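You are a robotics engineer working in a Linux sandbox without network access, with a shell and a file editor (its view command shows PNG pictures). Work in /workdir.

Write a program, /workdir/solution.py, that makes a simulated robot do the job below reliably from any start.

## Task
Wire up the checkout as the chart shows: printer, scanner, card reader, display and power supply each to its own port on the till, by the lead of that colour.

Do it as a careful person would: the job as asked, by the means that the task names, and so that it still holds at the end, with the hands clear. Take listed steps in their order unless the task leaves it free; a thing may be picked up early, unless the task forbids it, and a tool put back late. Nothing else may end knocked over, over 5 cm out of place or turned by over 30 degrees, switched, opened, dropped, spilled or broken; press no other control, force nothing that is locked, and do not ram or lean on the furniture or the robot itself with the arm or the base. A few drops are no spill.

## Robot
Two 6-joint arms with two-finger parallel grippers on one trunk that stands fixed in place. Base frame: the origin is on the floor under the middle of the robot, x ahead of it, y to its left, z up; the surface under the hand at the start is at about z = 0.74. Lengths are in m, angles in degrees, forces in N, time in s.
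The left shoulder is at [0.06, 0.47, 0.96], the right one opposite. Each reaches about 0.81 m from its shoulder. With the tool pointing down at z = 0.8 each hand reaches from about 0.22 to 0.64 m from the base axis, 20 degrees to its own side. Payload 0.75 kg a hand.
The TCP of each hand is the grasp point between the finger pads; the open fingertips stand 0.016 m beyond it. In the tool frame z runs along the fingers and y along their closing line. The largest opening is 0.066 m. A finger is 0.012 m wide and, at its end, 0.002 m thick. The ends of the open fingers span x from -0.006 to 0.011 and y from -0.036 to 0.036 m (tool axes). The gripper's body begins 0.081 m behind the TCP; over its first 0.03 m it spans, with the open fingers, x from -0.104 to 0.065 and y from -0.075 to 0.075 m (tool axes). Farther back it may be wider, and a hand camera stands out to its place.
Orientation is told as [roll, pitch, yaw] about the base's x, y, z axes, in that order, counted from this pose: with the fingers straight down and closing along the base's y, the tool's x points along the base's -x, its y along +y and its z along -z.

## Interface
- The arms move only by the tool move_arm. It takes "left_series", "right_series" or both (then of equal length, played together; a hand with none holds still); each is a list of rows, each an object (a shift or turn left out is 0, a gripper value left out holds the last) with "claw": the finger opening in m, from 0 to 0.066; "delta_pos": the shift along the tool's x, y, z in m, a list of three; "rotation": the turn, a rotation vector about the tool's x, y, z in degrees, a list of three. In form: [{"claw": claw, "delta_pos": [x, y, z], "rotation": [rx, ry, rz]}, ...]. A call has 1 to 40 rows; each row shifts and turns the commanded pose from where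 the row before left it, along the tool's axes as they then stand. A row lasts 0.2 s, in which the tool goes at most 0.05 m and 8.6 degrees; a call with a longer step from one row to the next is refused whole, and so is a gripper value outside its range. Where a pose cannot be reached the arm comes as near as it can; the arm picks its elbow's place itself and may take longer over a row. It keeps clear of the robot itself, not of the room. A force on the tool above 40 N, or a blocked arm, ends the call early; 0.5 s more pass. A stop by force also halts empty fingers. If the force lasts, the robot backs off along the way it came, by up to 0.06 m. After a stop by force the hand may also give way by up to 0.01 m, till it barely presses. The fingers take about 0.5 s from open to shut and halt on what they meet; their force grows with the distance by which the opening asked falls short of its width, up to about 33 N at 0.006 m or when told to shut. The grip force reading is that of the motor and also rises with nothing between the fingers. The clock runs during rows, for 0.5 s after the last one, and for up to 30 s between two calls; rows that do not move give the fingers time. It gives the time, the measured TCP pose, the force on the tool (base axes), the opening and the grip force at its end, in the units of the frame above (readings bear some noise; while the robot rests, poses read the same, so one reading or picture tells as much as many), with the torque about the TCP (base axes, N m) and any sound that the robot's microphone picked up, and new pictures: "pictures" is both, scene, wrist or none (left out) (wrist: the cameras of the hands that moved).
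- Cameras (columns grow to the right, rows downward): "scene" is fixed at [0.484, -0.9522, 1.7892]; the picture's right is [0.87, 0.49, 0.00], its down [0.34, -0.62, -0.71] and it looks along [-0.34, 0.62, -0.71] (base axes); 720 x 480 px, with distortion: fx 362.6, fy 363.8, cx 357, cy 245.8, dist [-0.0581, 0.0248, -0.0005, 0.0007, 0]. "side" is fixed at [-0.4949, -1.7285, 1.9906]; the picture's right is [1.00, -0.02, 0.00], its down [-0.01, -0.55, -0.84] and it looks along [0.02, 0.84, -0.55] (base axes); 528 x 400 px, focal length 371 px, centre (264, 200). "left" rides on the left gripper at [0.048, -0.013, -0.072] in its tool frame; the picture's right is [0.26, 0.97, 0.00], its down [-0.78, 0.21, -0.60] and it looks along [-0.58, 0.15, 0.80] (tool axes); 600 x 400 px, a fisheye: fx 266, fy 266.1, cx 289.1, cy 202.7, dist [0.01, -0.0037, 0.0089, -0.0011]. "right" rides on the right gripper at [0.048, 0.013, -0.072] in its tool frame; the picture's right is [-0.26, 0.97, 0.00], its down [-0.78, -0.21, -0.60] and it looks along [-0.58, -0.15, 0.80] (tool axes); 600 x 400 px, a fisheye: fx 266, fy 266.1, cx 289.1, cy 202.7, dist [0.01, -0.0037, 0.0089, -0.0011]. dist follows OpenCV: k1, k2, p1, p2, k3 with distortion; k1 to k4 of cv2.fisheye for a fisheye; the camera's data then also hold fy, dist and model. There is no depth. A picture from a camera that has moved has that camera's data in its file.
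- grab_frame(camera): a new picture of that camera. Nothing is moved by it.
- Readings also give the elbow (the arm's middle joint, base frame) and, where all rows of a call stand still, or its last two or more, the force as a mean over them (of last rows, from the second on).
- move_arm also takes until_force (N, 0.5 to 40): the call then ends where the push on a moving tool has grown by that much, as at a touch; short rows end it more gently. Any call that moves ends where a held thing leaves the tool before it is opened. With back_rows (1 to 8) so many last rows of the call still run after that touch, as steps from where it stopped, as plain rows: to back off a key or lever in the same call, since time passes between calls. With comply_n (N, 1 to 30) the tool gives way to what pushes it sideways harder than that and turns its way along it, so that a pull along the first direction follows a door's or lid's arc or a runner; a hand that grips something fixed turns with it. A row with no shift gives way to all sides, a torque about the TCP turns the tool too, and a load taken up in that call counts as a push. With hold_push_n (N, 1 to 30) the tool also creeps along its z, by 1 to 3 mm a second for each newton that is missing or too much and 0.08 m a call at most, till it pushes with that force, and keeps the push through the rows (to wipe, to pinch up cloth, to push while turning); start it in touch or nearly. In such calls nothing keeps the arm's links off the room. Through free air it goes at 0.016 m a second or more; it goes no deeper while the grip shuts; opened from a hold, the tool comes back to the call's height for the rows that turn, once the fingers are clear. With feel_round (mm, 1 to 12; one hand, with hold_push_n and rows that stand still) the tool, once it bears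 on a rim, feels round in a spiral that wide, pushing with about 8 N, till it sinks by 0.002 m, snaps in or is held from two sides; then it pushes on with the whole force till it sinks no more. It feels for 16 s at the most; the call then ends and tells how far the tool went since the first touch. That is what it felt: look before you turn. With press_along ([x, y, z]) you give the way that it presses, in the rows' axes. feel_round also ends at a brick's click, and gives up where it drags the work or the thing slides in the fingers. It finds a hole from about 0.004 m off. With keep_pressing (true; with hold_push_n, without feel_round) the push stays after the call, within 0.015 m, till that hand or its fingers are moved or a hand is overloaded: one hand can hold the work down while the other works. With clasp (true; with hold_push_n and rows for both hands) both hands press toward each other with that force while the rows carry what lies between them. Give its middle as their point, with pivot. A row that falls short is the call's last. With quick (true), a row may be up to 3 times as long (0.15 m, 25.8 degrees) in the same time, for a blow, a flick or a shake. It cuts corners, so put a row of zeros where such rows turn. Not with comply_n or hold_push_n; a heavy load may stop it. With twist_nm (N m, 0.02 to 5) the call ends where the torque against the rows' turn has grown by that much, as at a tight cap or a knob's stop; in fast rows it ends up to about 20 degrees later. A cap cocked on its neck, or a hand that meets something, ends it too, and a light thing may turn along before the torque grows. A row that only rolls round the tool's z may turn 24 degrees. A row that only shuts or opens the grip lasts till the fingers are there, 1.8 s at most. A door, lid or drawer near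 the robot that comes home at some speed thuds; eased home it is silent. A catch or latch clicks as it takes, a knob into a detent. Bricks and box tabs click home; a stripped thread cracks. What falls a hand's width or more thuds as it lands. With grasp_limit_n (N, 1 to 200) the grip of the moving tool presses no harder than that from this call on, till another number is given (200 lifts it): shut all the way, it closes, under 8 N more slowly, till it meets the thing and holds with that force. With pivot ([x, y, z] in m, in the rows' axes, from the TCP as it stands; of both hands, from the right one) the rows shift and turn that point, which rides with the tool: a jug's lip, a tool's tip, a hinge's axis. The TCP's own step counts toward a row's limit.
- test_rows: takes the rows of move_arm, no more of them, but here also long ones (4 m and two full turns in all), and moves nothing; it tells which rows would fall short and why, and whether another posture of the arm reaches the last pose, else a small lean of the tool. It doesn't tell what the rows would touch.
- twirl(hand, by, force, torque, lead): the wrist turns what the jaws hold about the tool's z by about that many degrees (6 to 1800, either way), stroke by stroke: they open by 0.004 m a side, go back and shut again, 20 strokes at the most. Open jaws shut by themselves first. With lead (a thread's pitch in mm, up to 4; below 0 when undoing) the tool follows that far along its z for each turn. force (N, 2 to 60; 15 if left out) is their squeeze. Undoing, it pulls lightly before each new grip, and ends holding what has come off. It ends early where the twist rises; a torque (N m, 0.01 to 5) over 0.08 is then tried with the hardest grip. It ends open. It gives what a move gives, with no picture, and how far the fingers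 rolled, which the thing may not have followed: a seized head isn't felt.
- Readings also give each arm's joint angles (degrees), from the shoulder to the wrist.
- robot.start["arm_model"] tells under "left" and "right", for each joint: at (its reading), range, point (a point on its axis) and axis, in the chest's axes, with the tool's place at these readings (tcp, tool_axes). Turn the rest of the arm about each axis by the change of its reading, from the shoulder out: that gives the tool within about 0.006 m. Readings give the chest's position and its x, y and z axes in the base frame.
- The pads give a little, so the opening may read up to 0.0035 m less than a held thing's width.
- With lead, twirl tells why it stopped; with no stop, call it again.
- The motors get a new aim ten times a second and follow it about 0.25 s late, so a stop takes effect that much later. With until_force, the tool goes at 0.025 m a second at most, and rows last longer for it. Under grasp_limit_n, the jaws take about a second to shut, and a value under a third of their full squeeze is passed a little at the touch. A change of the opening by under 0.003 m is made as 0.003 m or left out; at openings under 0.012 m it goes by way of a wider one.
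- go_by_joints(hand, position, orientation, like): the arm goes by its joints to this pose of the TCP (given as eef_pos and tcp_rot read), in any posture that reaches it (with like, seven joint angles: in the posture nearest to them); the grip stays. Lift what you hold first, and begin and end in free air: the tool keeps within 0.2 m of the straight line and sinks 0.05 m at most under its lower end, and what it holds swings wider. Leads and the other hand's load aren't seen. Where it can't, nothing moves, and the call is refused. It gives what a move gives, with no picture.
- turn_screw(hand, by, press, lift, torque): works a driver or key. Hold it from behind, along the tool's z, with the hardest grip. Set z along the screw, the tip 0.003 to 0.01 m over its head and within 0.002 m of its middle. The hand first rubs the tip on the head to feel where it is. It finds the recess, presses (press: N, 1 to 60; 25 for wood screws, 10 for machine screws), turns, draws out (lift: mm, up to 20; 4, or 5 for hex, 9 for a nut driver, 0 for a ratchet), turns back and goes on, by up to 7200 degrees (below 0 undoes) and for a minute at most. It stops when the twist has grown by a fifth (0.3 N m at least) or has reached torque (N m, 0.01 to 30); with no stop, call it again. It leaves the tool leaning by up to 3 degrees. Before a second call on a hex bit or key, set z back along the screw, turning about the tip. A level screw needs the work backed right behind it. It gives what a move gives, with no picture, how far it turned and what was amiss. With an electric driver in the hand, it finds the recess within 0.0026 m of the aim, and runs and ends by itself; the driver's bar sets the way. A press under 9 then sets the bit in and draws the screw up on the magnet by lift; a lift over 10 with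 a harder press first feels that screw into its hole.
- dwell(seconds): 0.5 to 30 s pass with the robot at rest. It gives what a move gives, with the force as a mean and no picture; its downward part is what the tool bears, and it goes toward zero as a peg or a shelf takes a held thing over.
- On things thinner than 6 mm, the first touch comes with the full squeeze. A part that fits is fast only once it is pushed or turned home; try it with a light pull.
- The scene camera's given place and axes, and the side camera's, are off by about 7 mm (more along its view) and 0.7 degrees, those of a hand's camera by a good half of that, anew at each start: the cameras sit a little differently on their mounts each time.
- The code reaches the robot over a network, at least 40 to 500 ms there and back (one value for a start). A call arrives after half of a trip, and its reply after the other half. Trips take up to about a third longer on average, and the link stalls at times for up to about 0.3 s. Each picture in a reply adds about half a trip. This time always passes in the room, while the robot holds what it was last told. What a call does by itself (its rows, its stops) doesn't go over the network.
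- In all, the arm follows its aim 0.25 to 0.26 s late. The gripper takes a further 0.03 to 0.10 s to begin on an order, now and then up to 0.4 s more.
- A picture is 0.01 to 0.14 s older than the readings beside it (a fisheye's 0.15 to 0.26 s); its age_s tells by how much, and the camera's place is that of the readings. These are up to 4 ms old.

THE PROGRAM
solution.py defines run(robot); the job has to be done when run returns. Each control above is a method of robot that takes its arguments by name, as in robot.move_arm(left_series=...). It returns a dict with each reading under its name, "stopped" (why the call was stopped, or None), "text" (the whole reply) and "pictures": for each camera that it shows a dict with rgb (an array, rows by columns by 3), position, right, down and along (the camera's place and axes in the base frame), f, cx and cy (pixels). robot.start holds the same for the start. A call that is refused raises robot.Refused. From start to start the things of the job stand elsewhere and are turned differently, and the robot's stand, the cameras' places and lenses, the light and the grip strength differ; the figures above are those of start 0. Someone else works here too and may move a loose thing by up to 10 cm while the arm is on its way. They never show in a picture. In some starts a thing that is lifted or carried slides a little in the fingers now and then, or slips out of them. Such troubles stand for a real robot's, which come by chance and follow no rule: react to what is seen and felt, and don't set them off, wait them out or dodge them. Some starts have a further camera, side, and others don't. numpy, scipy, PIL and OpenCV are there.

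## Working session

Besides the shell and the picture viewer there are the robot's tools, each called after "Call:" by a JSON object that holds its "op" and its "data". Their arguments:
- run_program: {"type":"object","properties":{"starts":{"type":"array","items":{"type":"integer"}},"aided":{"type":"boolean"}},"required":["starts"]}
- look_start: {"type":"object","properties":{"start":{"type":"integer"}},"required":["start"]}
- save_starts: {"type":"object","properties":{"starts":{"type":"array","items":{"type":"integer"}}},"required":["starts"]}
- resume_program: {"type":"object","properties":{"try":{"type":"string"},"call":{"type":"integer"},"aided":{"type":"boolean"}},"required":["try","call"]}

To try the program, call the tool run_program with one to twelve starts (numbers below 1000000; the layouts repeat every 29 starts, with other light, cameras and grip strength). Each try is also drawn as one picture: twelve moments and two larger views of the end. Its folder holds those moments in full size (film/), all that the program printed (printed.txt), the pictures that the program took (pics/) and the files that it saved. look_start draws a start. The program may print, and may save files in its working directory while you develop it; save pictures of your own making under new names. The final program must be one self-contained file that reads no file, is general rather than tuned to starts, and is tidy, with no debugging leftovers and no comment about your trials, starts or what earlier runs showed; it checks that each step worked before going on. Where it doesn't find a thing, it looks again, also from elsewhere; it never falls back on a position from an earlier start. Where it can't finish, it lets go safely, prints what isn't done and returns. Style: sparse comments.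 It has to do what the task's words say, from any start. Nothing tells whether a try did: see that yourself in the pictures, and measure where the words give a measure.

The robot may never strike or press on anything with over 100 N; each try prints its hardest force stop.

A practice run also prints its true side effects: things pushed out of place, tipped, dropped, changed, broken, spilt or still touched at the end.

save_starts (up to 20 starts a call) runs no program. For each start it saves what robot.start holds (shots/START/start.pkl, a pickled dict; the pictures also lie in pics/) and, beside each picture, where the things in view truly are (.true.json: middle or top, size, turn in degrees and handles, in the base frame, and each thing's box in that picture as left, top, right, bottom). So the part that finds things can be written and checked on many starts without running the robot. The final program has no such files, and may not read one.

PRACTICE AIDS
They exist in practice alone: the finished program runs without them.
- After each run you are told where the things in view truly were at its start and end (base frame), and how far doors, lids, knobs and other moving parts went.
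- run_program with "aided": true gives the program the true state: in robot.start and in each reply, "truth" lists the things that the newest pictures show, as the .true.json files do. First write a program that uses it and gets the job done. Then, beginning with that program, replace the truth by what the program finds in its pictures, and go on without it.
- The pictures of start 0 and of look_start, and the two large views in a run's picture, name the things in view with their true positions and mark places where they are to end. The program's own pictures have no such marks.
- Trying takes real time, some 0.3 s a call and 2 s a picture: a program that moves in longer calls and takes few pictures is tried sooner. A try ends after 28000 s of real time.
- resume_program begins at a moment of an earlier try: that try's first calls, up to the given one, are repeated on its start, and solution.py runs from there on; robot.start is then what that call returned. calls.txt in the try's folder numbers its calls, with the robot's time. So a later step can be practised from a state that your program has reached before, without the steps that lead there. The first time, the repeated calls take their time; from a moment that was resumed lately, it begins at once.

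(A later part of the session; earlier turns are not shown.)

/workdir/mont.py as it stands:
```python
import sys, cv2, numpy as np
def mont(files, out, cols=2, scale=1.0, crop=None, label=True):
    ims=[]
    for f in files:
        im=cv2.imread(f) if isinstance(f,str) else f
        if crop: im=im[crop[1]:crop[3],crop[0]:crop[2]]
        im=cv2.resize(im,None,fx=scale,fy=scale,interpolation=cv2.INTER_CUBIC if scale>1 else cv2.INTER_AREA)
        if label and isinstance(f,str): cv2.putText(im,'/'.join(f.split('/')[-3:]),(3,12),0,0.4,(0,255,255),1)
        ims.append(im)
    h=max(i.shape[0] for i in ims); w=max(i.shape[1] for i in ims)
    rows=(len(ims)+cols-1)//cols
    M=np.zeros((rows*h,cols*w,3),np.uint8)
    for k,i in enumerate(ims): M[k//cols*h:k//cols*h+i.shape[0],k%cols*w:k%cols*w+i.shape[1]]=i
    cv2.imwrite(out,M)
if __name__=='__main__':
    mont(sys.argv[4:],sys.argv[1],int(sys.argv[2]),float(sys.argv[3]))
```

```bash
cd /workdir && cat src/a_geom.py src/b_view.py src/c_row.py; cat rec.py x5.py build.sh
```

```text
"""Wires up the checkout: each lead is found, taken by its plugs and pushed into its two sockets.

All places are kept in the frame of the row of devices: its origin is on the table below the till's
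middle port, x goes into the devices, y to the left and z up. The hand cameras measure that frame.
"""
from collections import namedtuple
from contextlib import suppress
from itertools import combinations, product

import cv2
import numpy as np
from scipy.optimize import least_squares
from scipy.spatial import ConvexHull
from scipy.spatial.transform import Rotation

MM, DEG = 1e-3, np.pi / 180
UNIT = np.array([MM] * 3 + [DEG] * 3)
DOWN = np.diag([-1.0, 1.0, -1.0])


# ---- Geometry ----

def frame(rotation=np.eye(3), position=(0, 0, 0)):
    pose = np.eye(4)
    pose[:3, :3], pose[:3, 3] = rotation, position
    return pose


def shift(x=0, y=0, z=0):
    return frame(position=(x, y, z))


def rot_x(a):
    c, s = np.cos(a), np.sin(a)
    return np.array([[1, 0, 0], [0, c, -s], [0, s, c]])


def rot_y(a):
    c, s = np.cos(a), np.sin(a)
    return np.array([[c, 0, s], [0, 1, 0], [-s, 0, c]])


def rot_z(a):
    c, s = np.cos(a), np.sin(a)
    return np.array([[c, -s, 0], [s, c, 0], [0, 0, 1]])


def twist(v):
    return frame(cv2.Rodrigues(np.array(v[3:6], float))[0], v[:3])


def untwist(pose):
    return np.r_[pose[:3, 3], Rotation.from_matrix(pose[:3, :3]).as_rotvec()]


def inv(pose):
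    return frame(pose[:3, :3].T, -pose[:3, :3].T @ pose[:3, 3])


def apply(pose, points):
    return np.asarray(points) @ pose[:3, :3].T + pose[:3, 3]


def unit(v):
    return v / (np.linalg.norm(v, axis=-1, keepdims=True) + 1e-12)


def orthonormal(columns):
    u, _, vt = np.linalg.svd(np.array(columns, float).T)
    return u @ vt


def hand_pose(position, pitch=0, yaw=0, lean=0):
    return frame(rot_z(yaw * DEG) @ rot_x(lean * DEG) @ rot_y(pitch * DEG) @ DOWN, position)


def hand_angles(pose):
    """The pitch, yaw and lean of hand_pose."""
    return Rotation.from_matrix(pose[:3, :3] @ DOWN).as_euler('ZXY', degrees=True)[[2, 0, 1]]


def heading(pose):
    return np.arctan2(pose[1, 0], pose[0, 0]) / DEG


def wrap(degrees):
    return (degrees + 180) % 360 - 180


def distance(a, b):
    return np.linalg.norm((a - b)[:3, 3])


def between(a, b, u):
    turn = untwist(inv(a) @ b) * [0, 0, 0, u, u, u]
    return frame((a @ twist(turn))[:3, :3], a[:3, 3] + u * (b[:3, 3] - a[:3, 3]))


def lattice(*axes):
    return np.stack(np.meshgrid(*axes), -1).reshape(-1, len(axes))


def linearise(f, n):
    r = f(np.zeros(n))
    return r, np.stack([(f(step) - r) / 1e-3 for step in np.eye(n) * 1e-3], 1)


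# ---- Kinematics (base frame; side is +1 for the left arm, -1 for the right) ----

SHOULDER, UPPER_ARM, FOREARM, HAND = np.array([0.06, 0.47, 0.96]), np.array([0.0596, 0, 0.3]), 0.3, 0.1998


def chain(side, q):
    """The tool's pose, and a point on each joint's axis with the axis."""
    shoulder = SHOULDER * [1, side, 1]
    r1 = rot_z(-side * q[0])
    r3 = r1 @ rot_y(q[1] + q[2])
    r4 = r3 @ rot_z(-side * q[3])
    r6 = r4 @ rot_y(q[4]) @ rot_z(-side * q[5])
    elbow = shoulder + r1 @ rot_y(q[1]) @ UPPER_ARM
    wrist = elbow + r3[:, 2] * FOREARM
    axes = [[0, 0, -side], r1[:, 1], r1[:, 1], -side * r3[:, 2], r4[:, 1], -side * r6[:, 2]]
    return frame(r6, wrist + r6[:, 2] * HAND), np.array([shoulder] * 2 + [elbow] + [wrist] * 3), np.array(axes)


def forward(side, q):
    return chain(side, q)[0]


def inverse(side, pose):
    """Joint angles for a pose; beyond its reach the arm is stretched toward it."""
    w = pose[:3, 3] - pose[:3, 2] * HAND - SHOULDER * [1, side, 1]
    upper, bend = np.linalg.norm(UPPER_ARM), np.arctan2(UPPER_ARM[0], UPPER_ARM[2])
    elbow = np.arccos(np.clip((w @ w - upper ** 2 - FOREARM ** 2) / (2 * upper * FOREARM), -1, 1))
    azimuth = np.arctan2(w[1], w[0])
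    q2 = np.arctan2(np.hypot(w[0], w[1]), w[2]) - bend
    q2 -= np.arctan2(FOREARM * np.sin(elbow), upper + FOREARM * np.cos(elbow))
    m = (rot_z(azimuth) @ rot_y(q2 + elbow + bend)).T @ pose[:3, :3]
    return np.array([-side * azimuth, q2, elbow + bend, -side * np.arctan2(m[1, 2], m[0, 2]),
                     np.arccos(np.clip(m[2, 2], -1, 1)), -side * np.arctan2(m[2, 1], -m[2, 0])])


def jacobian(side, q, point):
    _, on_axis, axes = chain(side, q)
    return np.vstack([np.cross(axes, point - on_axis).T, axes.T])


def weight_torques(side, q):
    tool, on_axis, axes = chain(side, q)
    shoulder, elbow, wrist = on_axis[1:4]
    links = [(0.8, 0.3 * shoulder + 0.7 * elbow, 2), (0.7, 0.4 * elbow + 0.6 * wrist, 3),
             (0.65, wrist + 0.09 * tool[:3, 2] - 0.013 * tool[:3, 0], 6)]
    return sum(np.sum(np.cross(at - on_axis, [0, 0, -9.81 * mass]) * axes, 1) * (np.arange(6) < joints)
               for mass, at, joints in links)


# ---- Pictures ----

def sample(image, uv):
    grid = uv.astype(np.float32).reshape(uv.shape[0], -1, 2)
    values = cv2.remap(image, grid, None, cv2.INTER_LINEAR, borderMode=cv2.BORDER_REPLICATE)
    return values.reshape(uv.shape[:-1] + image.shape[2:])


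def blocked(planes, eye, rays, margin=0.0):
    """Which segments from eye to eye + ray pass through the convex solid with these planes."""
    slope = rays @ planes[:, :3].T
    at = (margin - planes[:, :3] @ eye - planes[:, 3]) / np.where(np.abs(slope) < 1e-12, 1e-12, slope)
    return np.where(slope < 0, at, 0).max(-1, initial=0) < np.where(slope > 0, at, 1).min(-1, initial=1)


# One finger in the tool frame (mm), with y counted from its pad.
BLADE = [(-0.65, 0, 15.3), (9, 0, 15.3), (8.6, 1.5, 16), (-0.65, 1.5, 15.3), (-26.1, 7, -54),
         (18, 21.8, -30), (18, 5, -30), (-24, 27, -54), (15, 7, -54)]
KNUCKLE = [(x, y, z) for y in (8, 29) for x, z in ((18, -32), (25, -39), (27, -50), (19, -90), (-24, -90), (-24, -52))]
FINGER = [ConvexHull(np.array(part) * MM).equations for part in (BLADE, KNUCKLE)]
FINGER_EDGES = [((-0.65, -0.09, 15.2), (-26.1, 6.98, -54), (-1, -1, 0), np.linspace(0.03, 0.9, 24)),
                ((-0.65, -0.09, 15.2), (11, 0.08, 15.47), (0, -1, 1), np.linspace(0.2, 0.8, 5)),
                ((8.6, 0.96, 17.5), (18, 21.75, -30), (1, 1, 1), np.linspace(0.04, 0.6, 16))]


def best_peak(rise, steps, reach, trust=1.0):
    """The place and height of each row's best peak, favouring the middle."""
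    a, b, c = rise[:, :-2], rise[:, 1:-1], rise[:, 2:]
    height = ((b >= a) & (b >= c)) * b * trust
    pick = np.arange(len(rise)), np.argmax(height * np.exp(-0.5 * (steps / reach) ** 2), 1)
    a, b, c = a[pick], b[pick], c[pick]
    return steps[pick[1]] + 0.5 * np.clip(0.5 * (a - c) / np.minimum(a - 2 * b + c, -1e-6), -1, 1), height[pick]


class Edges:
    """Points on edges, each with the edge's direction, its outward normal and the sign of its contrast."""

    def __init__(self, rows):
        self.at, self.along, self.out, self.sign = (np.array(column, float) for column in zip(*rows))


class View:
    """A hand camera's picture with the arm's state; camera is its pose in the row's frame."""

    def __init__(self, picture, arm):
        self.rgb = cv2.GaussianBlur(picture['rgb'].astype(np.float32), (0, 0), 0.7)
        self.grey, self.relative = self.rgb.mean(2), None
        self.focal = np.array([picture['f'], picture['fy']])
        self.centre = np.array([picture['cx'], picture['cy']])
        self.lens = picture['dist']
        self.arm, self.q, self.reading, self.opening = arm, arm.q, arm.reading, arm.opening
        self.camera = arm.pose() @ arm.mount

    def pixels(self, points):
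        radius = np.hypot(points[..., 0], points[..., 1]) + 1e-12
        angle = np.arctan2(radius, points[..., 2])
        a2, k = angle * angle, self.lens
        bent = angle * (1 + a2 * (k[0] + a2 * (k[1] + a2 * (k[2] + a2 * k[3]))))
        return points[..., :2] * (bent / radius)[..., None] * self.focal + self.centre

    def framed(self, uv, margin=6):
        inside = (uv > margin).all(-1) & (uv < np.array(self.grey.shape[::-1]) - 1 - margin).all(-1)
        return inside & (np.linalg.norm(uv - self.centre, axis=-1) < 290)

    def sees(self, points, margin=1.2 * MM):
        """Which points (camera frame) are in the picture and not behind a finger."""
        seen = self.framed(self.pixels(points))
        rays = points @ self.arm.mount[:3, :3].T
        for mirror in ([1, 1, 1], [1, -1, 1]):
            for part in FINGER:
                seen &= ~blocked(part, self.arm.mount[:3, 3] * mirror - [0, self.opening / 2, 0], rays * mirror, margin)
        return seen

    def across(self, edges, pose, reach):
        """For a model at pose (camera frame): its pixels, normals, search lines, their steps, and pixels per mm."""
        uv = self.pixels(apply(pose, edges.at))
        along = unit(self.pixels(apply(pose, edges.at + 1e-4 * edges.along)) - uv)
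        normal = along[:, ::-1] * [1, -1]
        scale = np.sum(normal * (self.pixels(apply(pose, edges.at + MM * edges.out)) - uv), 1)
        normal *= np.sign(scale)[:, None]
        steps = np.arange(-reach, reach + 0.01, 0.5)
        grid = uv[:, None, None] + steps[:, None, None] * normal[:, None, None] + [[-1], [0], [1]] * along[:, None, None]
        return uv, normal, grid, steps, np.abs(scale)

    def find_edges(self, edges, pose, reach):
        """Where the model's edges are found in the picture, their normals, strengths and pixels per mm."""
        uv, normal, grid, steps, scale = self.across(edges, pose, reach + 1)
        profile = sample(self.grey, grid).mean(2)
        offset, strength = best_peak((profile[:, 2:] - profile[:, :-2]) * edges.sign[:, None], steps[2:-2], reach)
        return uv + offset[:, None] * normal, normal, strength, scale

    def misfit(self, points, found, normal):
        return np.sum((self.pixels(points) - found) * normal, 1)


def robust_fit(residuals, x, spread, scale):
    """Gauss-Newton steps with Cauchy weights and a prior about zero. Gives x, the misfits and their information."""
    for _ in range(4):
        r, jac = linearise(lambda d: residuals(x + d), len(x))
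        weighted = jac.T / (scale ** 2 + r ** 2)
        x = x - np.linalg.solve(weighted @ jac + np.diag(spread ** -2.0), weighted @ r + x / spread ** 2)
    return x, residuals(x), weighted @ jac


def fit_mount(views, guess):
    """The camera's true place on the hand, from the outlines of the fingers."""
    models = [Edges([((np.add(a, np.subtract(b, a) * u) * MM + [0, view.opening / 2, 0]) * mirror,
                      unit(np.subtract(b, a)) * mirror, np.multiply(out, mirror), 1)
                     for mirror in ([1, 1, 1], [1, -1, 1]) for a, b, out, us in FINGER_EDGES for u in us])
              for view in views]
    x = np.zeros(6)
    for reach in (30, 20, 12, 8, 5, 3, 3):
        found = []
        for view, edges in zip(views, models):
            uv, normal, strength, _ = view.find_edges(edges, inv(guess @ twist(x * UNIT)), reach)
            far_side = (edges.at[:, 1] * guess[1, 3] > 0) & (edges.out[:, 0] <= 0) & (view.opening < 0.03)
            use = (strength > 8) & view.framed(uv) & ~far_side
            found.append((view, edges.at[use], uv[use], normal[use]))
        x, r, _ = robust_fit(lambda x: np.concatenate([view.misfit(apply(inv(guess @ twist(x * UNIT)), at), uv, normal)
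                                                       for view, at, uv, normal in found]),
                             x, np.array([2.5, 2.5, 5, 0.3, 0.3, 0.3]), max(reach / 10, 0.3))
    return guess @ twist(x * UNIT), np.sum(np.abs(r) < 0.5) / sum(len(edges.at) for edges in models)


# ---- The row of devices ----

# The sockets from left to right, each with the lead that the chart gives it.
SOCKET_NAME = ['printer', 'scanner'] + ['till'] * 5 + ['card reader', 'display', 'power supply']
SOCKET_Y = np.array([345, 195, 90, 45, 0, -45, -90, -185, -290, -385]) * MM
SOCKET_LEAD = ['grey', 'red', 'grey', 'red', 'blue', 'yellow', 'black', 'blue', 'yellow', 'black']
SOCKET_Z = 40 * MM
PALE_DEVICES = (0, 8)
HOLE = {'grey': (6.72, 2.88), 'red': (6.72, 2.88), 'blue': (6.62, 4.53), 'yellow': (7.63, 2.88), 'black': (3.06, 3.06)}
DARK_FEET = ((195, 33), (0, 118), (-185, 35), (-385, 28))


def row_edges():
    rows = []
    for k, y in enumerate(SOCKET_Y / MM):
        plate, (a, b) = 1 if k in PALE_DEVICES else -1, HOLE[SOCKET_LEAD[k]]
        for s in (1, -1):
            rows += [((0, y + u, 40.1 + 9.65 * s), (0, 1, 0), (0, 0, s), plate) for u in np.linspace(-12, 12, 7)]
            rows += [((0, y + 15.1 * s, 40 + u), (0, 0, 1), (0, s, 0), plate) for u in (-6, -2, 2, 6)]
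            if a > b:
                rows += [((0, y + u * a, 40 + b * s), (0, 1, 0), (0, 0, s), 1) for u in (-0.45, 0, 0.45)]
                rows += [((0, y + a * s, 40), (0, 0, 1), (0, s, 0), 1)]
            else:
                rows += [((0, y + a * s * c, 40 + a * s * n), (0, -n, c), (0, s * c, s * n), 1)
                         for c, n in ((1, 0), (0.707, 0.707), (0, 1), (-0.707, 0.707))]
    for y, half in DARK_FEET:
        rows += [((1.6, y + u, 1), (0, 1, 0), (0, 0, -1), 1) for u in np.linspace(6 - half, half - 6, half // 5)]
    return Edges([(np.array(at) * MM, *rest) for at, *rest in rows])


ROW = row_edges()


def track_row(view, camera, spread, reaches, hidden=None):
    """Refines the camera's pose on the row's edges. Gives it, its information, and the edges met and looked for."""
    x = np.zeros(6)
    for reach in reaches:
        to_camera = inv(camera @ twist(x * UNIT))
        uv, normal, strength, scale = view.find_edges(ROW, to_camera, reach)
        visible = view.sees(apply(to_camera, ROW.at)) & (scale > 0.55)
        if hidden:
            visible &= ~hidden(apply(to_camera, ROW.at))
        use = visible & (strength > 3)
        if use.sum() < 12:
            return camera, np.zeros((6, 6)), 0, max(visible.sum(), 1)
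        x, r, information = robust_fit(
            lambda x: view.misfit(apply(inv(camera @ twist(x * UNIT)), ROW.at[use]), uv[use], normal[use]),
            x, spread, max(reach / 8, 0.25))
    return camera @ twist(x * UNIT), information, np.sum(np.abs(r) < 0.6), visible.sum()


def search_row(view, camera, span):
    """The shift of the camera, within span (mm), at which the row's edges show best."""
    use = view.sees(apply(inv(camera), ROW.at))
    if use.sum() < 12:
        return camera
    axes = [np.arange(-s, s + 0.1, step) * MM for s, step in zip(span, (3, 1.5, 1.5))]
    shifts = np.stack(np.meshgrid(*axes), -1).reshape(-1, 1, 3)
    a, b = (sample(view.grey, view.pixels(apply(inv(camera), ROW.at[use] + s * ROW.out[use] - shifts)))
            for s in (1.3 * MM, -1.3 * MM))
    score = np.tanh((a - b) * ROW.sign[use] / (0.15 * (a + b) + 2)).sum(1)
    return shift(*shifts[score.argmax(), 0]) @ camera


def plate_peaks(view):
    """Likely socket plates: their (y, z) on the assumed front of the row, their pixels and their scores."""
    y, z = np.meshgrid(view.camera[1, 3] + 0.3 - np.arange(600) * MM, 0.12 - np.arange(170) * MM)
    points = apply(inv(view.camera), np.stack([0 * y, y, z], -1))
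    uv = view.pixels(points)
    image = np.log(sample(view.grey, uv) + 8)
    best = np.full(image.shape, -1, np.float32)
    for size in (0.68, 0.76, 0.85, 0.95, 1.07, 1.2, 1.35, 1.5):
        a, b = int(21 * size), int(15 * size)
        u, v = np.abs(np.meshgrid(np.arange(-a, a + 1) / size, np.arange(-b, b + 1) / size))
        plate = cv2.GaussianBlur(((u < 15) & (v < 10)) - 0.7 * ((u < 5.5) & (v < 2.8)), (0, 0), 1)
        padded = cv2.copyMakeBorder(image, b, b, a, a, cv2.BORDER_REPLICATE)
        best = np.maximum(best, cv2.matchTemplate(padded, plate.astype(np.float32), cv2.TM_CCOEFF_NORMED))
    window = np.ones((15, 25))
    best[cv2.erode(view.sees(points).astype(np.uint8), window) == 0] = -1
    i, j = np.nonzero((best == cv2.dilate(best, window)) & (best > 0.5))
    top = np.argsort(-best[i, j])[:14]
    i, j = i[top], j[top]
    return np.c_[y[i, j], z[i, j]], uv[i, j], best[i, j]


def lock_row(view):
    """The camera's pose from the plates in a picture of the till, when the row's place is only roughly known."""
    places, uv, scores = plate_peaks(view)
    places = places - [view.camera[1, 3], 0]
    matches = {}
    for three in combinations(np.argsort(-places[:, 0]), 3):
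        y, z = places[list(three)].T
        gaps = -np.diff(y)
        if gaps.min() < 0.025 or gaps.max() > 0.075 or abs(z[1] - np.interp(-y[1], -y[::2], z[::2])) > 0.003:
            continue
        for first in (2, 3, 4):
            pairs = dict(zip(range(first, first + 3), three))
            for grown in (0.06, 0.11, 0.16):
                known, (y, z) = SOCKET_Y[list(pairs)], places[list(pairs.values())].T
                terms = np.vstack([np.c_[known, np.ones(len(y)), -known * y], [0, 0, 0.0015]])
                h = np.linalg.lstsq(terms, np.r_[y, 0], rcond=None)[0]
                want_y = (h[0] * SOCKET_Y + h[1]) / (1 + h[2] * SOCKET_Y)
                want_z = np.c_[want_y, np.ones(10)] @ np.linalg.lstsq(np.c_[y, np.ones(len(y))], z, rcond=None)[0]
                for k in set(range(10)) - set(pairs) - set(PALE_DEVICES):
                    gap = np.abs(known - SOCKET_Y[k]).min()
                    off = np.hypot(places[:, 0] - want_y[k], 1.5 * (places[:, 1] - want_z[k]))
                    if gap < grown and off.min() < 0.003 + 0.1 * gap:
                        pairs[k] = off.argmin()
            matches[tuple(sorted(pairs.items()))] = scores[list(pairs.values())].sum()
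    best = None, 0
    for pairs in sorted(matches, key=matches.get)[-3:]:
        sockets, peaks = np.array(pairs).T
        points = np.c_[0 * sockets, SOCKET_Y[sockets], SOCKET_Z + 0 * sockets]
        start = view.camera[:3, 3] * [1, 0, 1] + [0, np.mean(SOCKET_Y[sockets] - places[peaks, 0]), 0]

        def camera(x):
            return frame((twist(x) @ view.camera)[:3, :3], start + x[:3])

        fit = least_squares(lambda x: np.r_[(view.pixels(apply(inv(camera(x)), points)) - uv[peaks]).ravel(),
                                            x / [0.05, 0.1, 0.008, 0.07, 0.06, 0.08]], np.zeros(6))
        pose, _, met, sought = track_row(view, camera(fit.x), np.array([15.0] * 3 + [4] * 3), (4, 3, 2))
        if met > max(best[1], 0.75 * sought, 110):
            best = pose, met
    return best[0]


import pickle as _pk
TRACE = []
LOG = []
class Rec:
    def __init__(s,r): s.r=r; s.start=r.start; s.Refused=r.Refused; s.log=LOG; LOG.append(('start',{},r.start))
    def __getattr__(s,n):
        def f(**k):
            o=getattr(s.r,n)(**k); s.log.append((n,k,o)); return o
        return f
def note(tag, view, *more):
    view.truth = LOG[-1][2].get('truth', [])
    TRACE.append(('view', tag, view.arm.name, len(LOG) - 1, view.camera, view.opening, *more)); return view
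def step(tag, arm, *more):
    TRACE.append(('step', tag, len(LOG) - 1, arm.force, *more))
_run=run
def run(robot):
    r=Rec(robot)
    try: _run(r)
    finally:
        _pk.dump(r.log,open('log.pkl','wb')); _pk.dump(globals().get('TRACE'),open('trace.pkl','wb'))

LIMIT = 1400
#!/bin/bash
cd /workdir; cat src/[a-z]_*.py "$@" > solution.py; cat src/[a-z]_*.py > core.py; echo "TRACE=[]" >> core.py; python -m py_compile solution.py
```

```bash
cd /workdir && cat tr.py; python tr.py vg runs/020_start75:200:493 | cut -c1-220 | head -120
```

```text
from core import *
import pickle,sys,re,os
np.set_printoptions(precision=1,suppress=True,linewidth=250)
def load(d): return pickle.load(open(d+'/log.pkl','rb')), pickle.load(open(d+'/trace.pkl','rb'))
def RL(p): r=roll_of(PLUGS['red'],p); return f'r{r:.0f}' if abs(r)>9 else ''
def P(p): return f'({p[0,3]*1000:.0f},{p[1,3]*1000:.0f},{heading(p):.0f}{RL(p)})'
def H(h): return f'{h[0]},{h[1]:.0f}'+(',T' if h[2] else '')+(f',a{h[3]*1000:.0f}' if len(h)>3 and h[3] else '')
def short(s):
    for k,v in (('does not lie','moved'),('get down','high'),('cannot be taken','cannot'),('between the fingers','noshow'),('do not hold','grip'),('in the fingers','inhand'),('not go in','NOTIN'),('halfway','HALF'),('in reach','noreach'),('blocked','blocked'),('is caught','CAUGHT'),('force on the tool','force'),('left the','slipped'),('leaves','slipped')):
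        if k in s: return ('r:' if s.startswith('recover') else '')+(v if 'shifted' not in s else 'shifted')
    return s[:90]
if __name__=='__main__':
  show=sys.argv[1]
  for d in sys.argv[2:]:
    d,*rng=d.split(':'); a,b=map(int,rng) if rng else (0,99999)
    T=pickle.load(open(d+'/trace.pkl','rb')); line=''; i=0; kind=''; lo=9; print('\n=====',d,[t for t in T if t[0]=='cal'][0][1][:3,3]*1000,[t[2] for t in T if t[:2]==('info','order')],end=' ')
    for t in T:
        if t[0]=='view': i=t[3]
        if t[0]=='step': i=t[2]
        if not a<=i<=b: continue
        w=''
        if t[0]=='plan':
            kind='' if t[7] is None else ('haul' if len(t)>9 and len(t[9])==4 else 'tug') if t[6]=='cable' else 'rel'
            w=(f'\n#{t[8]} {kind}{t[1]} {t[3][0]}{H(t[2])} {t[4]:.1f} {P(t[5])}'+(f'->{t[7][:2,3]*1000}{hand_angles(t[7])[1]:.0f}' if kind else '') if 'v' in show else f'| #{t[8]} {kind}{t[1]}{"S" if on_its_side(t[5]) else ""}')
        if t[0]=='replan': w=(f'>{t[2][0]}{H(t[1])} {t[3]:.1f} {P(t[4])}' if 'v' in show else RL(t[4]))+('' if (t[5] is None)==(kind=='') else ' REL' if kind=='' else ' DIR')
        if t[0]=='view' and t[1]=='close' and 'c' in show: w=f'c{t[8]:.2f}'
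        if t[0]=='grasp' and 'g' in show: w=f'g{t[1][:3]}{"C" if t[2] else ""}'
        if t[0]=='opening' and ('o' in show or abs(t[1]-t[2]+.001)>.0009 and abs(t[1]-lo)>.0005): w=f'o{(t[1]-t[2])*1000:.1f}'
        if t[0]=='opening': lo=t[1]
        if t[0]=='plan': lo=9
        if t[0]=='align' and 'h' in show: w=f'A{t[1][:3]}{t[2]}/{t[3]}'
        if t[0]=='view' and t[1]=='hand' and 'h' in show: w=f'H{t[8]:.0f}'
        if t[0]=='view' and t[1]=='stuck': w='x'+(f'#{i}' if 'v' in show else '')
        if t[0]=='trouble': w=short(t[2])
        if t[0]=='seated': w='OK'
        if t[0]=='info' and t[1]!='order': w=short(str(t[1:]))
        if t[0]=='step' and t[1] in show:
            e=t[4]; w=f'{t[1]}{e[0]:.1f},{e[1]:.1f},{e[2]:.1f}'+(f'({t[5][0]:.0f},{t[5][1]:.0f},{t[5][2]:.0f}|{np.linalg.norm(t[3]):.0f})'+('!' if 'snap' in t[7] else '') if t[1]=='p' else '')
        if w: print(w,end=' ')

===== runs/020_start75 [538.6 138.9 737.4] [6] OK 
#230 rel7 l-25,-1,a8 -0.2 (-189,-51,-100)->[-134.7 -150. ]-0 >l-25,1,a8 -0.2 (-190,-55,-102) g[ 0.5 -0.1 -1.2]C g[ 0.7 -0.  -1.1]C ('back',) 
#273 7 r-25,0 0.6 (-211,-147,-3) >r-25,0 0.6 (-207,-149,-1) g[ 0.9 -1.2  1. ]C g[-0.4  0.1  0.9]C OK 
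#342 tug4 l0,0 1.5 (-241,-173,159)->[-157.9 -116.4]60 g[ 0.6 -1.2 -2.3] 
#386 tug4 l0,0 1.4 (-229,-140,-173)->[-157.9  -56.4]60 moved 
#411 4 l-25,0 0.9 (-174,-171,-9) moved 
#436 tug4 l0,0 1.4 (-229,-141,-173)->[-100.   -55.8]90 moved 
#460 tug4 l-12,0 1.4 (-232,-141,-172)->[-179.5  -59.2]60 moved 
#487 4 l-25,0 1.0 (-176,-170,-9) moved 
#493 5 l-25,0 1.0 (-183,90,-105) 
```

```bash
cd /workdir && cat vw.py; cat p4.py; cat p2.py; cat tt.py
```

```text
from core import *
import pickle,sys
from mont import mont
class FA: pass
_c={}
def load(d):
    if d not in _c: _c.clear(); _c[d]=pickle.load(open(d+'/log.pkl','rb')), pickle.load(open(d+'/trace.pkl','rb'))
    return _c[d]
def views(d,tags=None):
    L,T=load(d); cal=[t for t in T if t[0]=='cal'][0]; seated=set(); k=None
    for t in T:
        if t[0]=='plan': k=t[1]
        if t[0]=='seated': seated=seated|{t[1]}
        if t[0]!='view' or (tags and t[1] not in tags): continue
        _,tag,name,i,cam,op,*more=t
        a=FA(); a.mount=cal[2][name=='right'][2]; a.q=a.reading=None; a.opening=op; a.pose=lambda:np.eye(4); a.row=cal[1]; a.name=name
        v=View(L[i][2]['pictures'][name],a); v.raw=L[i][2]['pictures'][name]['rgb']; v.camera=cam; v.tag=tag; v.more=more; v.i=i; v.k=k; v.seated=seated; v.truth=L[i][2].get('truth',[]); v.d=d
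        yield v
def truth(v,c):
    out=[]
    for t in v.truth:
        if t['name']==c+' plug':
            p=inv(v.arm.row)@frame(rot_z((t['yaw']+90)*DEG)@rot_y((90-t['tilt'])*DEG),t['centre'])@shift(t['size'][2]/2-PLUGS[c].nose); out.append(p)
    return out
def full(v,marks=(),scale=1):
    im=(255*(v.raw[...,::-1]/255)**.7).astype(np.uint8).copy()
    for sh,p,col in marks:
        T=inv(v.camera)@p; E=sh.outline(inv(T)[:3,3])
        for u in v.pixels(apply(T,E.at[E.clear])): cv2.circle(im,tuple(u.round().astype(int).tolist()),0,col,-1)
    im=cv2.resize(im[::-1,::-1],None,fx=scale,fy=scale,interpolation=cv2.INTER_AREA); cv2.putText(im,f'{v.d[-2:]} #{v.i} {v.tag} {v.arm.name[0]}',(3,14),0,.5,(0,255,255)); return im
def crop(v,sh,T,size=55,px=330,dots=True,img=None,text=''):
    c=v.pixels(apply(T,[-.008,0,0])); s=px/2/size
    A=np.array([[-s,0,px/2+s*c[0]],[0,-s,px/2+s*c[1]]]); im=cv2.warpAffine((v.raw if img is None else img).astype(np.float32),A,(px,px),flags=cv2.INTER_CUBIC).clip(0,255)
    im=(255*(im/255)**0.6).astype(np.uint8)[...,::-1].copy()
    if dots:
        E=sh.outline(inv(T)[:3,3])
        for u in v.pixels(apply(T,E.at[E.clear])): cv2.circle(im,tuple((A@np.r_[u,1]).round().astype(int).tolist()),1,(0,255,0),-1)
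    cv2.putText(im,f'{v.d[-2:]} #{v.i} {v.tag} {text}',(3,14),0,.5,(0,255,255)); return im
if __name__=='__main__':
    d,a,b,tags,cols=sys.argv[1:6]; sc=float(sys.argv[6]) if len(sys.argv)>6 else 1
    mont([full(v,scale=sc) for v in views(d,tags.split(',') if tags!='-' else None) if int(a)<=v.i<=int(b)],'v/a.png',int(cols))
import pickle,sys,glob,numpy as np
from core import *
rows=[]
for d in sorted(sum((glob.glob(a) for a in sys.argv[2:]),[])):
    T=pickle.load(open(d+'/trace.pkl','rb')); cur=[]; H=[]; W=[]; E=[]; n=0
    for t in T:
        if t[0]=='plan': k=t[1]; arm=t[3][0]; n=0
        if t[0]=='replan': arm=t[2][0]; pitch=t[1][0]
        if t[0]=='view' and t[1]=='hand': H.append(t[8])
        if t[0]=='step' and t[1]=='p': cur.append((t[5][0],*t[4]))
        if t[0]=='step' and t[1]=='e': E.append(t[4])
        if t[0]=='step' and t[1]=='w': W.append(t[4][0])
        if t[0]=='seated' or (t[0]=='view' and t[1]=='stuck'):
            W=[]; rows.append((k,d[-3:],arm,pitch,t[0]=='seated',np.array(cur),H[-2:],W,E[-3:],n)); cur=[]; n+=1
for k,d,arm,pitch,ok,c,H,W,E,n in sorted(rows,key=lambda r:(SOCKET_LEAD[r[0]],r[0],r[1])):
    if not len(c) or (sys.argv[1]=='x' and ok and n==0 and len(c)<10): continue
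    print(k,d,arm,pitch,n,'ok' if ok else 'XX',f'H{H[0]:.0f},{H[1]:.0f}',f'e{E[0][1]:.1f},{E[0][2]:.1f}>{E[2][2]:.1f}','|',' '.join(f'{x:.1f}' for x in c[:,1]),f'|y{c[np.abs(c[:,2]).argmax(),2]:.1f} z',' '.join(f'{x:.1f}' for x in c[3:,3]),'| w',' '.join(f'{x:.1f}' for x in W))
import pickle,sys,glob,numpy as np
from core import *
rows=[]
def true_row(r):
    x=min((.395,.445,.495,.545),key=lambda v:abs(v-r[0,3])); y=round((r[1,3]+.01)/.05)*.05-.01
    return shift(x,y,.74)
for d in sorted(sum((glob.glob(a) for a in sys.argv[1:]),[])):
    T=pickle.load(open(d+'/trace.pkl','rb')); L=pickle.load(open(d+'/log.pkl','rb')); cur=[]; cal=[t for t in T if t[0]=='cal'][0]; row=true_row(cal[1])
    for t in T:
        if t[0]=='plan': k=t[1]; arm=t[3][0]
        if t[0]=='replan': arm=t[2][0]; pitch=t[1][0]
        if t[0]=='view' and t[1]=='hand': h=t
        if t[0]=='align': al=t
        if t[0]=='step' and t[1]=='p': cur.append((t[5][0],*t[4]))
        if t[0]=='seated' or (t[0]=='view' and t[1]=='stuck'):
            c=np.array(cur); cur=[]
            if not len(c): continue
            sh=PLUGS[SOCKET_LEAD[k]]; mount=cal[2][h[2]=='right'][2]
            est=h[4]@inv(mount)@twist(al[1]*UNIT)@h[7]
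            ec=apply(est,[(sh.nose-sh.length-sh.relief)/2,0,0])
            tr=[q for q in L[h[3]][2]['truth'] if q['name']==sh.colour+' plug' and np.linalg.norm(apply(inv(row),q['centre'])-ec)<.02]
            if not tr: continue
            q=tr[0]; e=(apply(inv(row),q['centre'])-ec)*1000
            dip=-np.arcsin(est[2,0])/DEG
            at=lambda f: np.interp(f,c[:,0],c[:,1])
            tight=sh.nose/MM-6
            stall=c[-1,0]>17.5 and at(18)<tight+1.0 and at(18)-at(9)<1
            rows.append((stall,k,d[-3:],arm,pitch,t[0]=='seated',e,dip,q['tilt']-90,heading(est),wrap((q['yaw']+180)%180-90) if 0 else (q['yaw']+90+90)%180-90,c,h[8]))
np.set_printoptions(precision=1,suppress=True)
for stall,k,d,arm,pitch,ok,e,dip,tilt,hd,yaw,c,H in rows:
    if stall or not ok: print(k,d,arm,pitch,ok,'err',e,f'dip {dip:.1f} true {tilt} yaw {hd:.1f} true {yaw} H{H:.0f} z0 {c[0,3]:.1f} zend {c[-1,3]:.1f} y0 {c[0,2]:.1f} {c[-1,2]:.1f}')
for col in PLUGS:
  R=[r for r in rows if SOCKET_LEAD[r[1]]==col and not r[0] and r[5]]
  E=np.array([[*r[6],r[7],r[8],r[9],r[10],r[11][0,3],r[11][-1,3],r[11][0,2],r[11][-1,2]] for r in R]); print(col,len(R),E.mean(0),E.std(0))
import pickle,sys,numpy as np
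from core import *
np.set_printoptions(precision=0,suppress=True,linewidth=200)
d,a,b,col=sys.argv[1:5]
L=pickle.load(open(d+'/log.pkl','rb')); T=pickle.load(open(d+'/trace.pkl','rb'))
row=[t for t in T if t[0]=='cal'][0][1]; tags={t[3]:t[1] for t in T if t[0]=='view'}
for i in range(int(a),int(b)+1):
    o=L[i][2]; tr=o.get('truth')
    if tr and o.get('pictures'):
        s=' '.join(f"{t['name'][0]}{t['name'].split()[1][0]}{apply(inv(row),t['centre'])*1000}" for t in tr if t['name'].split()[0] in col.split(',') )
        print(i,tags.get(i,''),round(o['time_s']),s, o.get('heard') or '')
    elif o.get('heard') or o.get('stopped'): print(i,round(o['time_s']),o.get('heard'),str(o.get('stopped'))[:100])
```

```bash
cd /workdir && python tt.py runs/020_start75 220 495 blue | cut -c1-200; python vw.py runs/020_start75 300 495 down,hover,haul,close 5 0.55
```

```text
223 369 snap None
229 down 380 bl[-137.   93.    8.] bp[-180.  -40.   11.] bp[-207.  -16.    9.] 
231 hover 386 bl[-137.   93.    8.] bp[-180.  -40.   11.] bp[-207.  -16.    9.] 
233 close 389 bl[-137.   93.    8.] bp[-180.  -40.   11.] bp[-207.  -16.    9.] 
251 down 414 bl[-294. -141. -158.] bp[-217. -147.   11.] bp[-299. -148. -379.] 
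253 down 417 bl[-294. -141. -158.] bp[-217. -147.   11.] bp[-299. -148. -379.] 
255 down 421 bl[-294. -141. -158.] bp[-217. -147.   11.] bp[-299. -148. -379.] 
259 down 428 bl[-294. -141. -158.] bp[-217. -147.   11.] bp[-299. -148. -379.] 
262 down 435 bl[-294. -141. -158.] bp[-217. -147.   11.] bp[-299. -148. -379.] 
265 down 441 bl[-294. -141. -158.] bp[-217. -147.   11.] bp[-299. -148. -379.] 
268 down 446 bl[-294. -141. -158.] bp[-217. -147.   11.] bp[-299. -148. -379.] 
270 down 450 bl[-294. -141. -158.] bp[-217. -147.   11.] bp[-299. -148. -379.] 
272 down 455 bl[-294. -141. -158.] bp[-217. -147.   11.] bp[-299. -148. -379.] 
275 hover 462 bl[-294. -141. -158.] bp[-217. -147.   11.] bp[-299. -148. -379.] 
277 close 465 bl[-294. -141. -158.] bp[-217. -147.   11.] bp[-299. -148. -379.] 
289 hand 479 bl[-266. -168.  -61.] bp[-112. -184.   43.] bp[-291. -168. -267.] 
292 row 483 bl[-231. -178.  -28.] bp[ -51. -187.   41.] bp[-281. -178. -218.] 
298 hand 489 bl[-221. -175.  -27.] bp[ -29. -184.   44.] bp[-281. -176. -218.] 
321 514 snap None
326 down 521 bl[-211. -178.  -26.] bp[  -7. -184.   43.] bp[-284. -179. -216.] 
329 down 528 bl[-211. -178.  -26.] bp[  -7. -184.   43.] bp[-284. -179. -216.] 
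332 down 535 bl[-211. -178.  -26.] bp[  -7. -184.   43.] bp[-284. -179. -216.] 
334 down 538 bl[-211. -178.  -26.] bp[  -7. -184.   43.] bp[-284. -179. -216.] 
337 down 543 bl[-211. -178.  -26.] bp[  -7. -184.   43.] bp[-284. -179. -216.] 
339 down 547 bl[-211. -178.  -26.] bp[  -7. -184.   43.] bp[-284. -179. -216.] 
341 down 551 bl[-211. -178.  -26.] bp[  -7. -184.   43.] bp[-284. -179. -216.] 
343 hover 560 bl[-211. -178.  -26.] bp[  -7. -184.   43.] bp[-284. -179. -216.] 
345 hover 562 bl[-211. -178.  -26.] bp[  -7. -184.   43.] bp[-284. -179. -216.] 
355 haul 574 bl[-199. -175.   60.] bp[  -7. -184.   44.] bp[-276. -177. -106.] 
360 haul 586 bl[-136. -108.   72.] bp[  -7. -184.   44.] bp[-286. -137.   -7.] 
367 down 597 bl[-192. -159.   20.] bp[  -7. -184.   43.] bp[-301. -143. -118.] 
369 down 601 bl[-192. -159.   20.] bp[  -7. -184.   43.] bp[-301. -143. -118.] 
371 down 605 bl[-192. -159.   20.] bp[  -7. -184.   43.] bp[-301. -143. -118.] 
373 down 608 bl[-192. -159.   20.] bp[  -7. -184.   43.] bp[-301. -143. -118.] 
375 down 612 bl[-192. -159.   20.] bp[  -7. -184.   43.] bp[-301. -143. -118.] 
378 down 618 bl[-192. -159.   20.] bp[  -7. -184.   43.] bp[-301. -143. -118.] 
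380 down 622 bl[-192. -159.   20.] bp[  -7. -184.   43.] bp[-301. -143. -118.] 
383 down 627 bl[-192. -159.   20.] bp[  -7. -184.   43.] bp[-301. -143. -118.] 
385 down 631 bl[-192. -159.   20.] bp[  -7. -184.   43.] bp[-301. -143. -118.] 
387 hover 639 bl[-192. -159.   20.] bp[  -7. -184.   43.] bp[-301. -143. -118.] 
391 down 649 bl[-192. -159.   20.] bp[  -7. -184.   43.] bp[-301. -143. -118.] 
395 down 657 bl[-192. -159.   20.] bp[  -7. -184.   43.] bp[-301. -143. -118.] 
397 down 661 bl[-192. -159.   20.] bp[  -7. -184.   43.] bp[-301. -143. -118.] 
400 down 668 bl[-192. -159.   20.] bp[  -7. -184.   43.] bp[-301. -143. -118.] 
403 down 675 bl[-192. -159.   20.] bp[  -7. -184.   43.] bp[-301. -143. -118.] 
406 down 680 bl[-192. -159.   20.] bp[  -7. -184.   43.] bp[-301. -143. -118.] 
408 down 684 bl[-192. -159.   20.] bp[  -7. -184.   43.] bp[-301. -143. -118.] 
410 down 688 bl[-192. -159.   20.] bp[  -7. -184.   43.] bp[-301. -143. -118.] 
412 hover 694 bl[-192. -159.   20.] bp[  -7. -184.   43.] bp[-301. -143. -118.] 
416 down 700 bl[-192. -159.   20.] bp[  -7. -184.   43.] bp[-301. -143. -118.] 
419 down 704 bl[-192. -159.   20.] bp[  -7. -184.   43.] bp[-301. -143. -118.] 
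421 down 708 bl[-192. -159.   20.] bp[  -7. -184.   43.] bp[-301. -143. -118.] 
424 down 716 bl[-192. -159.   20.] bp[  -7. -184.   43.] bp[-301. -143. -118.] 
427 down 722 bl[-192. -159.   20.] bp[  -7. -184.   43.] bp[-301. -143. -118.] 
430 down 727 bl[-192. -159.   20.] bp[  -7. -184.   43.] bp[-301. -143. -118.] 
433 down 732 bl[-192. -159.   20.] bp[  -7. -184.   43.] bp[-301. -143. -118.] 
435 down 736 bl[-192. -159.   20.] bp[  -7. -184.   43.] bp[-301. -143. -118.] 
437 hover 744 bl[-192. -159.   20.] bp[  -7. -184.   43.] bp[-301. -143. -118.] 
441 down 754 bl[-192. -159.   20.] bp[  -7. -184.   43.] bp[-301. -143. -118.] 
443 down 757 bl[-192. -159.   20.] bp[  -7. -184.   43.] bp[-301. -143. -118.] 
445 down 762 bl[-192. -159.   20.] bp[  -7. -184.   43.] bp[-301. -143. -118.] 
448 down 769 bl[-192. -159.   20.] bp[  -7. -184.   43.] bp[-301. -143. -118.] 
451 down 775 bl[-192. -159.   20.] bp[  -7. -184.   43.] bp[-301. -143. -118.] 
454 down 781 bl[-192. -159.   20.] bp[  -7. -184.   43.] bp[-301. -143. -118.] 
457 down 786 bl[-192. -159.   20.] bp[  -7. -184.   43.] bp[-301. -143. -118.] 
459 down 790 bl[-192. -159.   20.] bp[  -7. -184.   43.] bp[-301. -143. -118.] 
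461 hover 798 bl[-192. -159.   20.] bp[  -7. -184.   43.] bp[-301. -143. -118.] 
465 down 808 bl[-192. -159.   20.] bp[  -7. -184.   43.] bp[-301. -143. -118.] 
467 down 812 bl[-192. -159.   20.] bp[  -7. -184.   43.] bp[-301. -143. -118.] 
471 down 820 bl[-192. -159.   20.] bp[  -7. -184.   43.] bp[-301. -143. -118.] 
473 down 823 bl[-192. -159.   20.] bp[  -7. -184.   43.] bp[-301. -143. -118.] 
476 down 831 bl[-192. -159.   20.] bp[  -7. -184.   43.] bp[-301. -143. -118.] 
479 down 837 bl[-192. -159.   20.] bp[  -7. -184.   43.] bp[-301. -143. -118.] 
482 down 843 bl[-192. -159.   20.] bp[  -7. -184.   43.] bp[-301. -143. -118.] 
484 down 846 bl[-192. -159.   20.] bp[  -7. -184.   43.] bp[-301. -143. -118.] 
486 down 851 bl[-192. -159.   20.] bp[  -7. -184.   43.] bp[-301. -143. -118.] 
488 hover 857 bl[-192. -159.   20.] bp[  -7. -184.   43.] bp[-301. -143. -118.] 
492 down 863 bl[-192. -159.   20.] bp[  -7. -184.   43.] bp[-301. -143. -118.] 
494 hover 869 bl[-192. -159.   20.] bp[  -7. -184.   43.] bp[-301. -143. -118.] 
```

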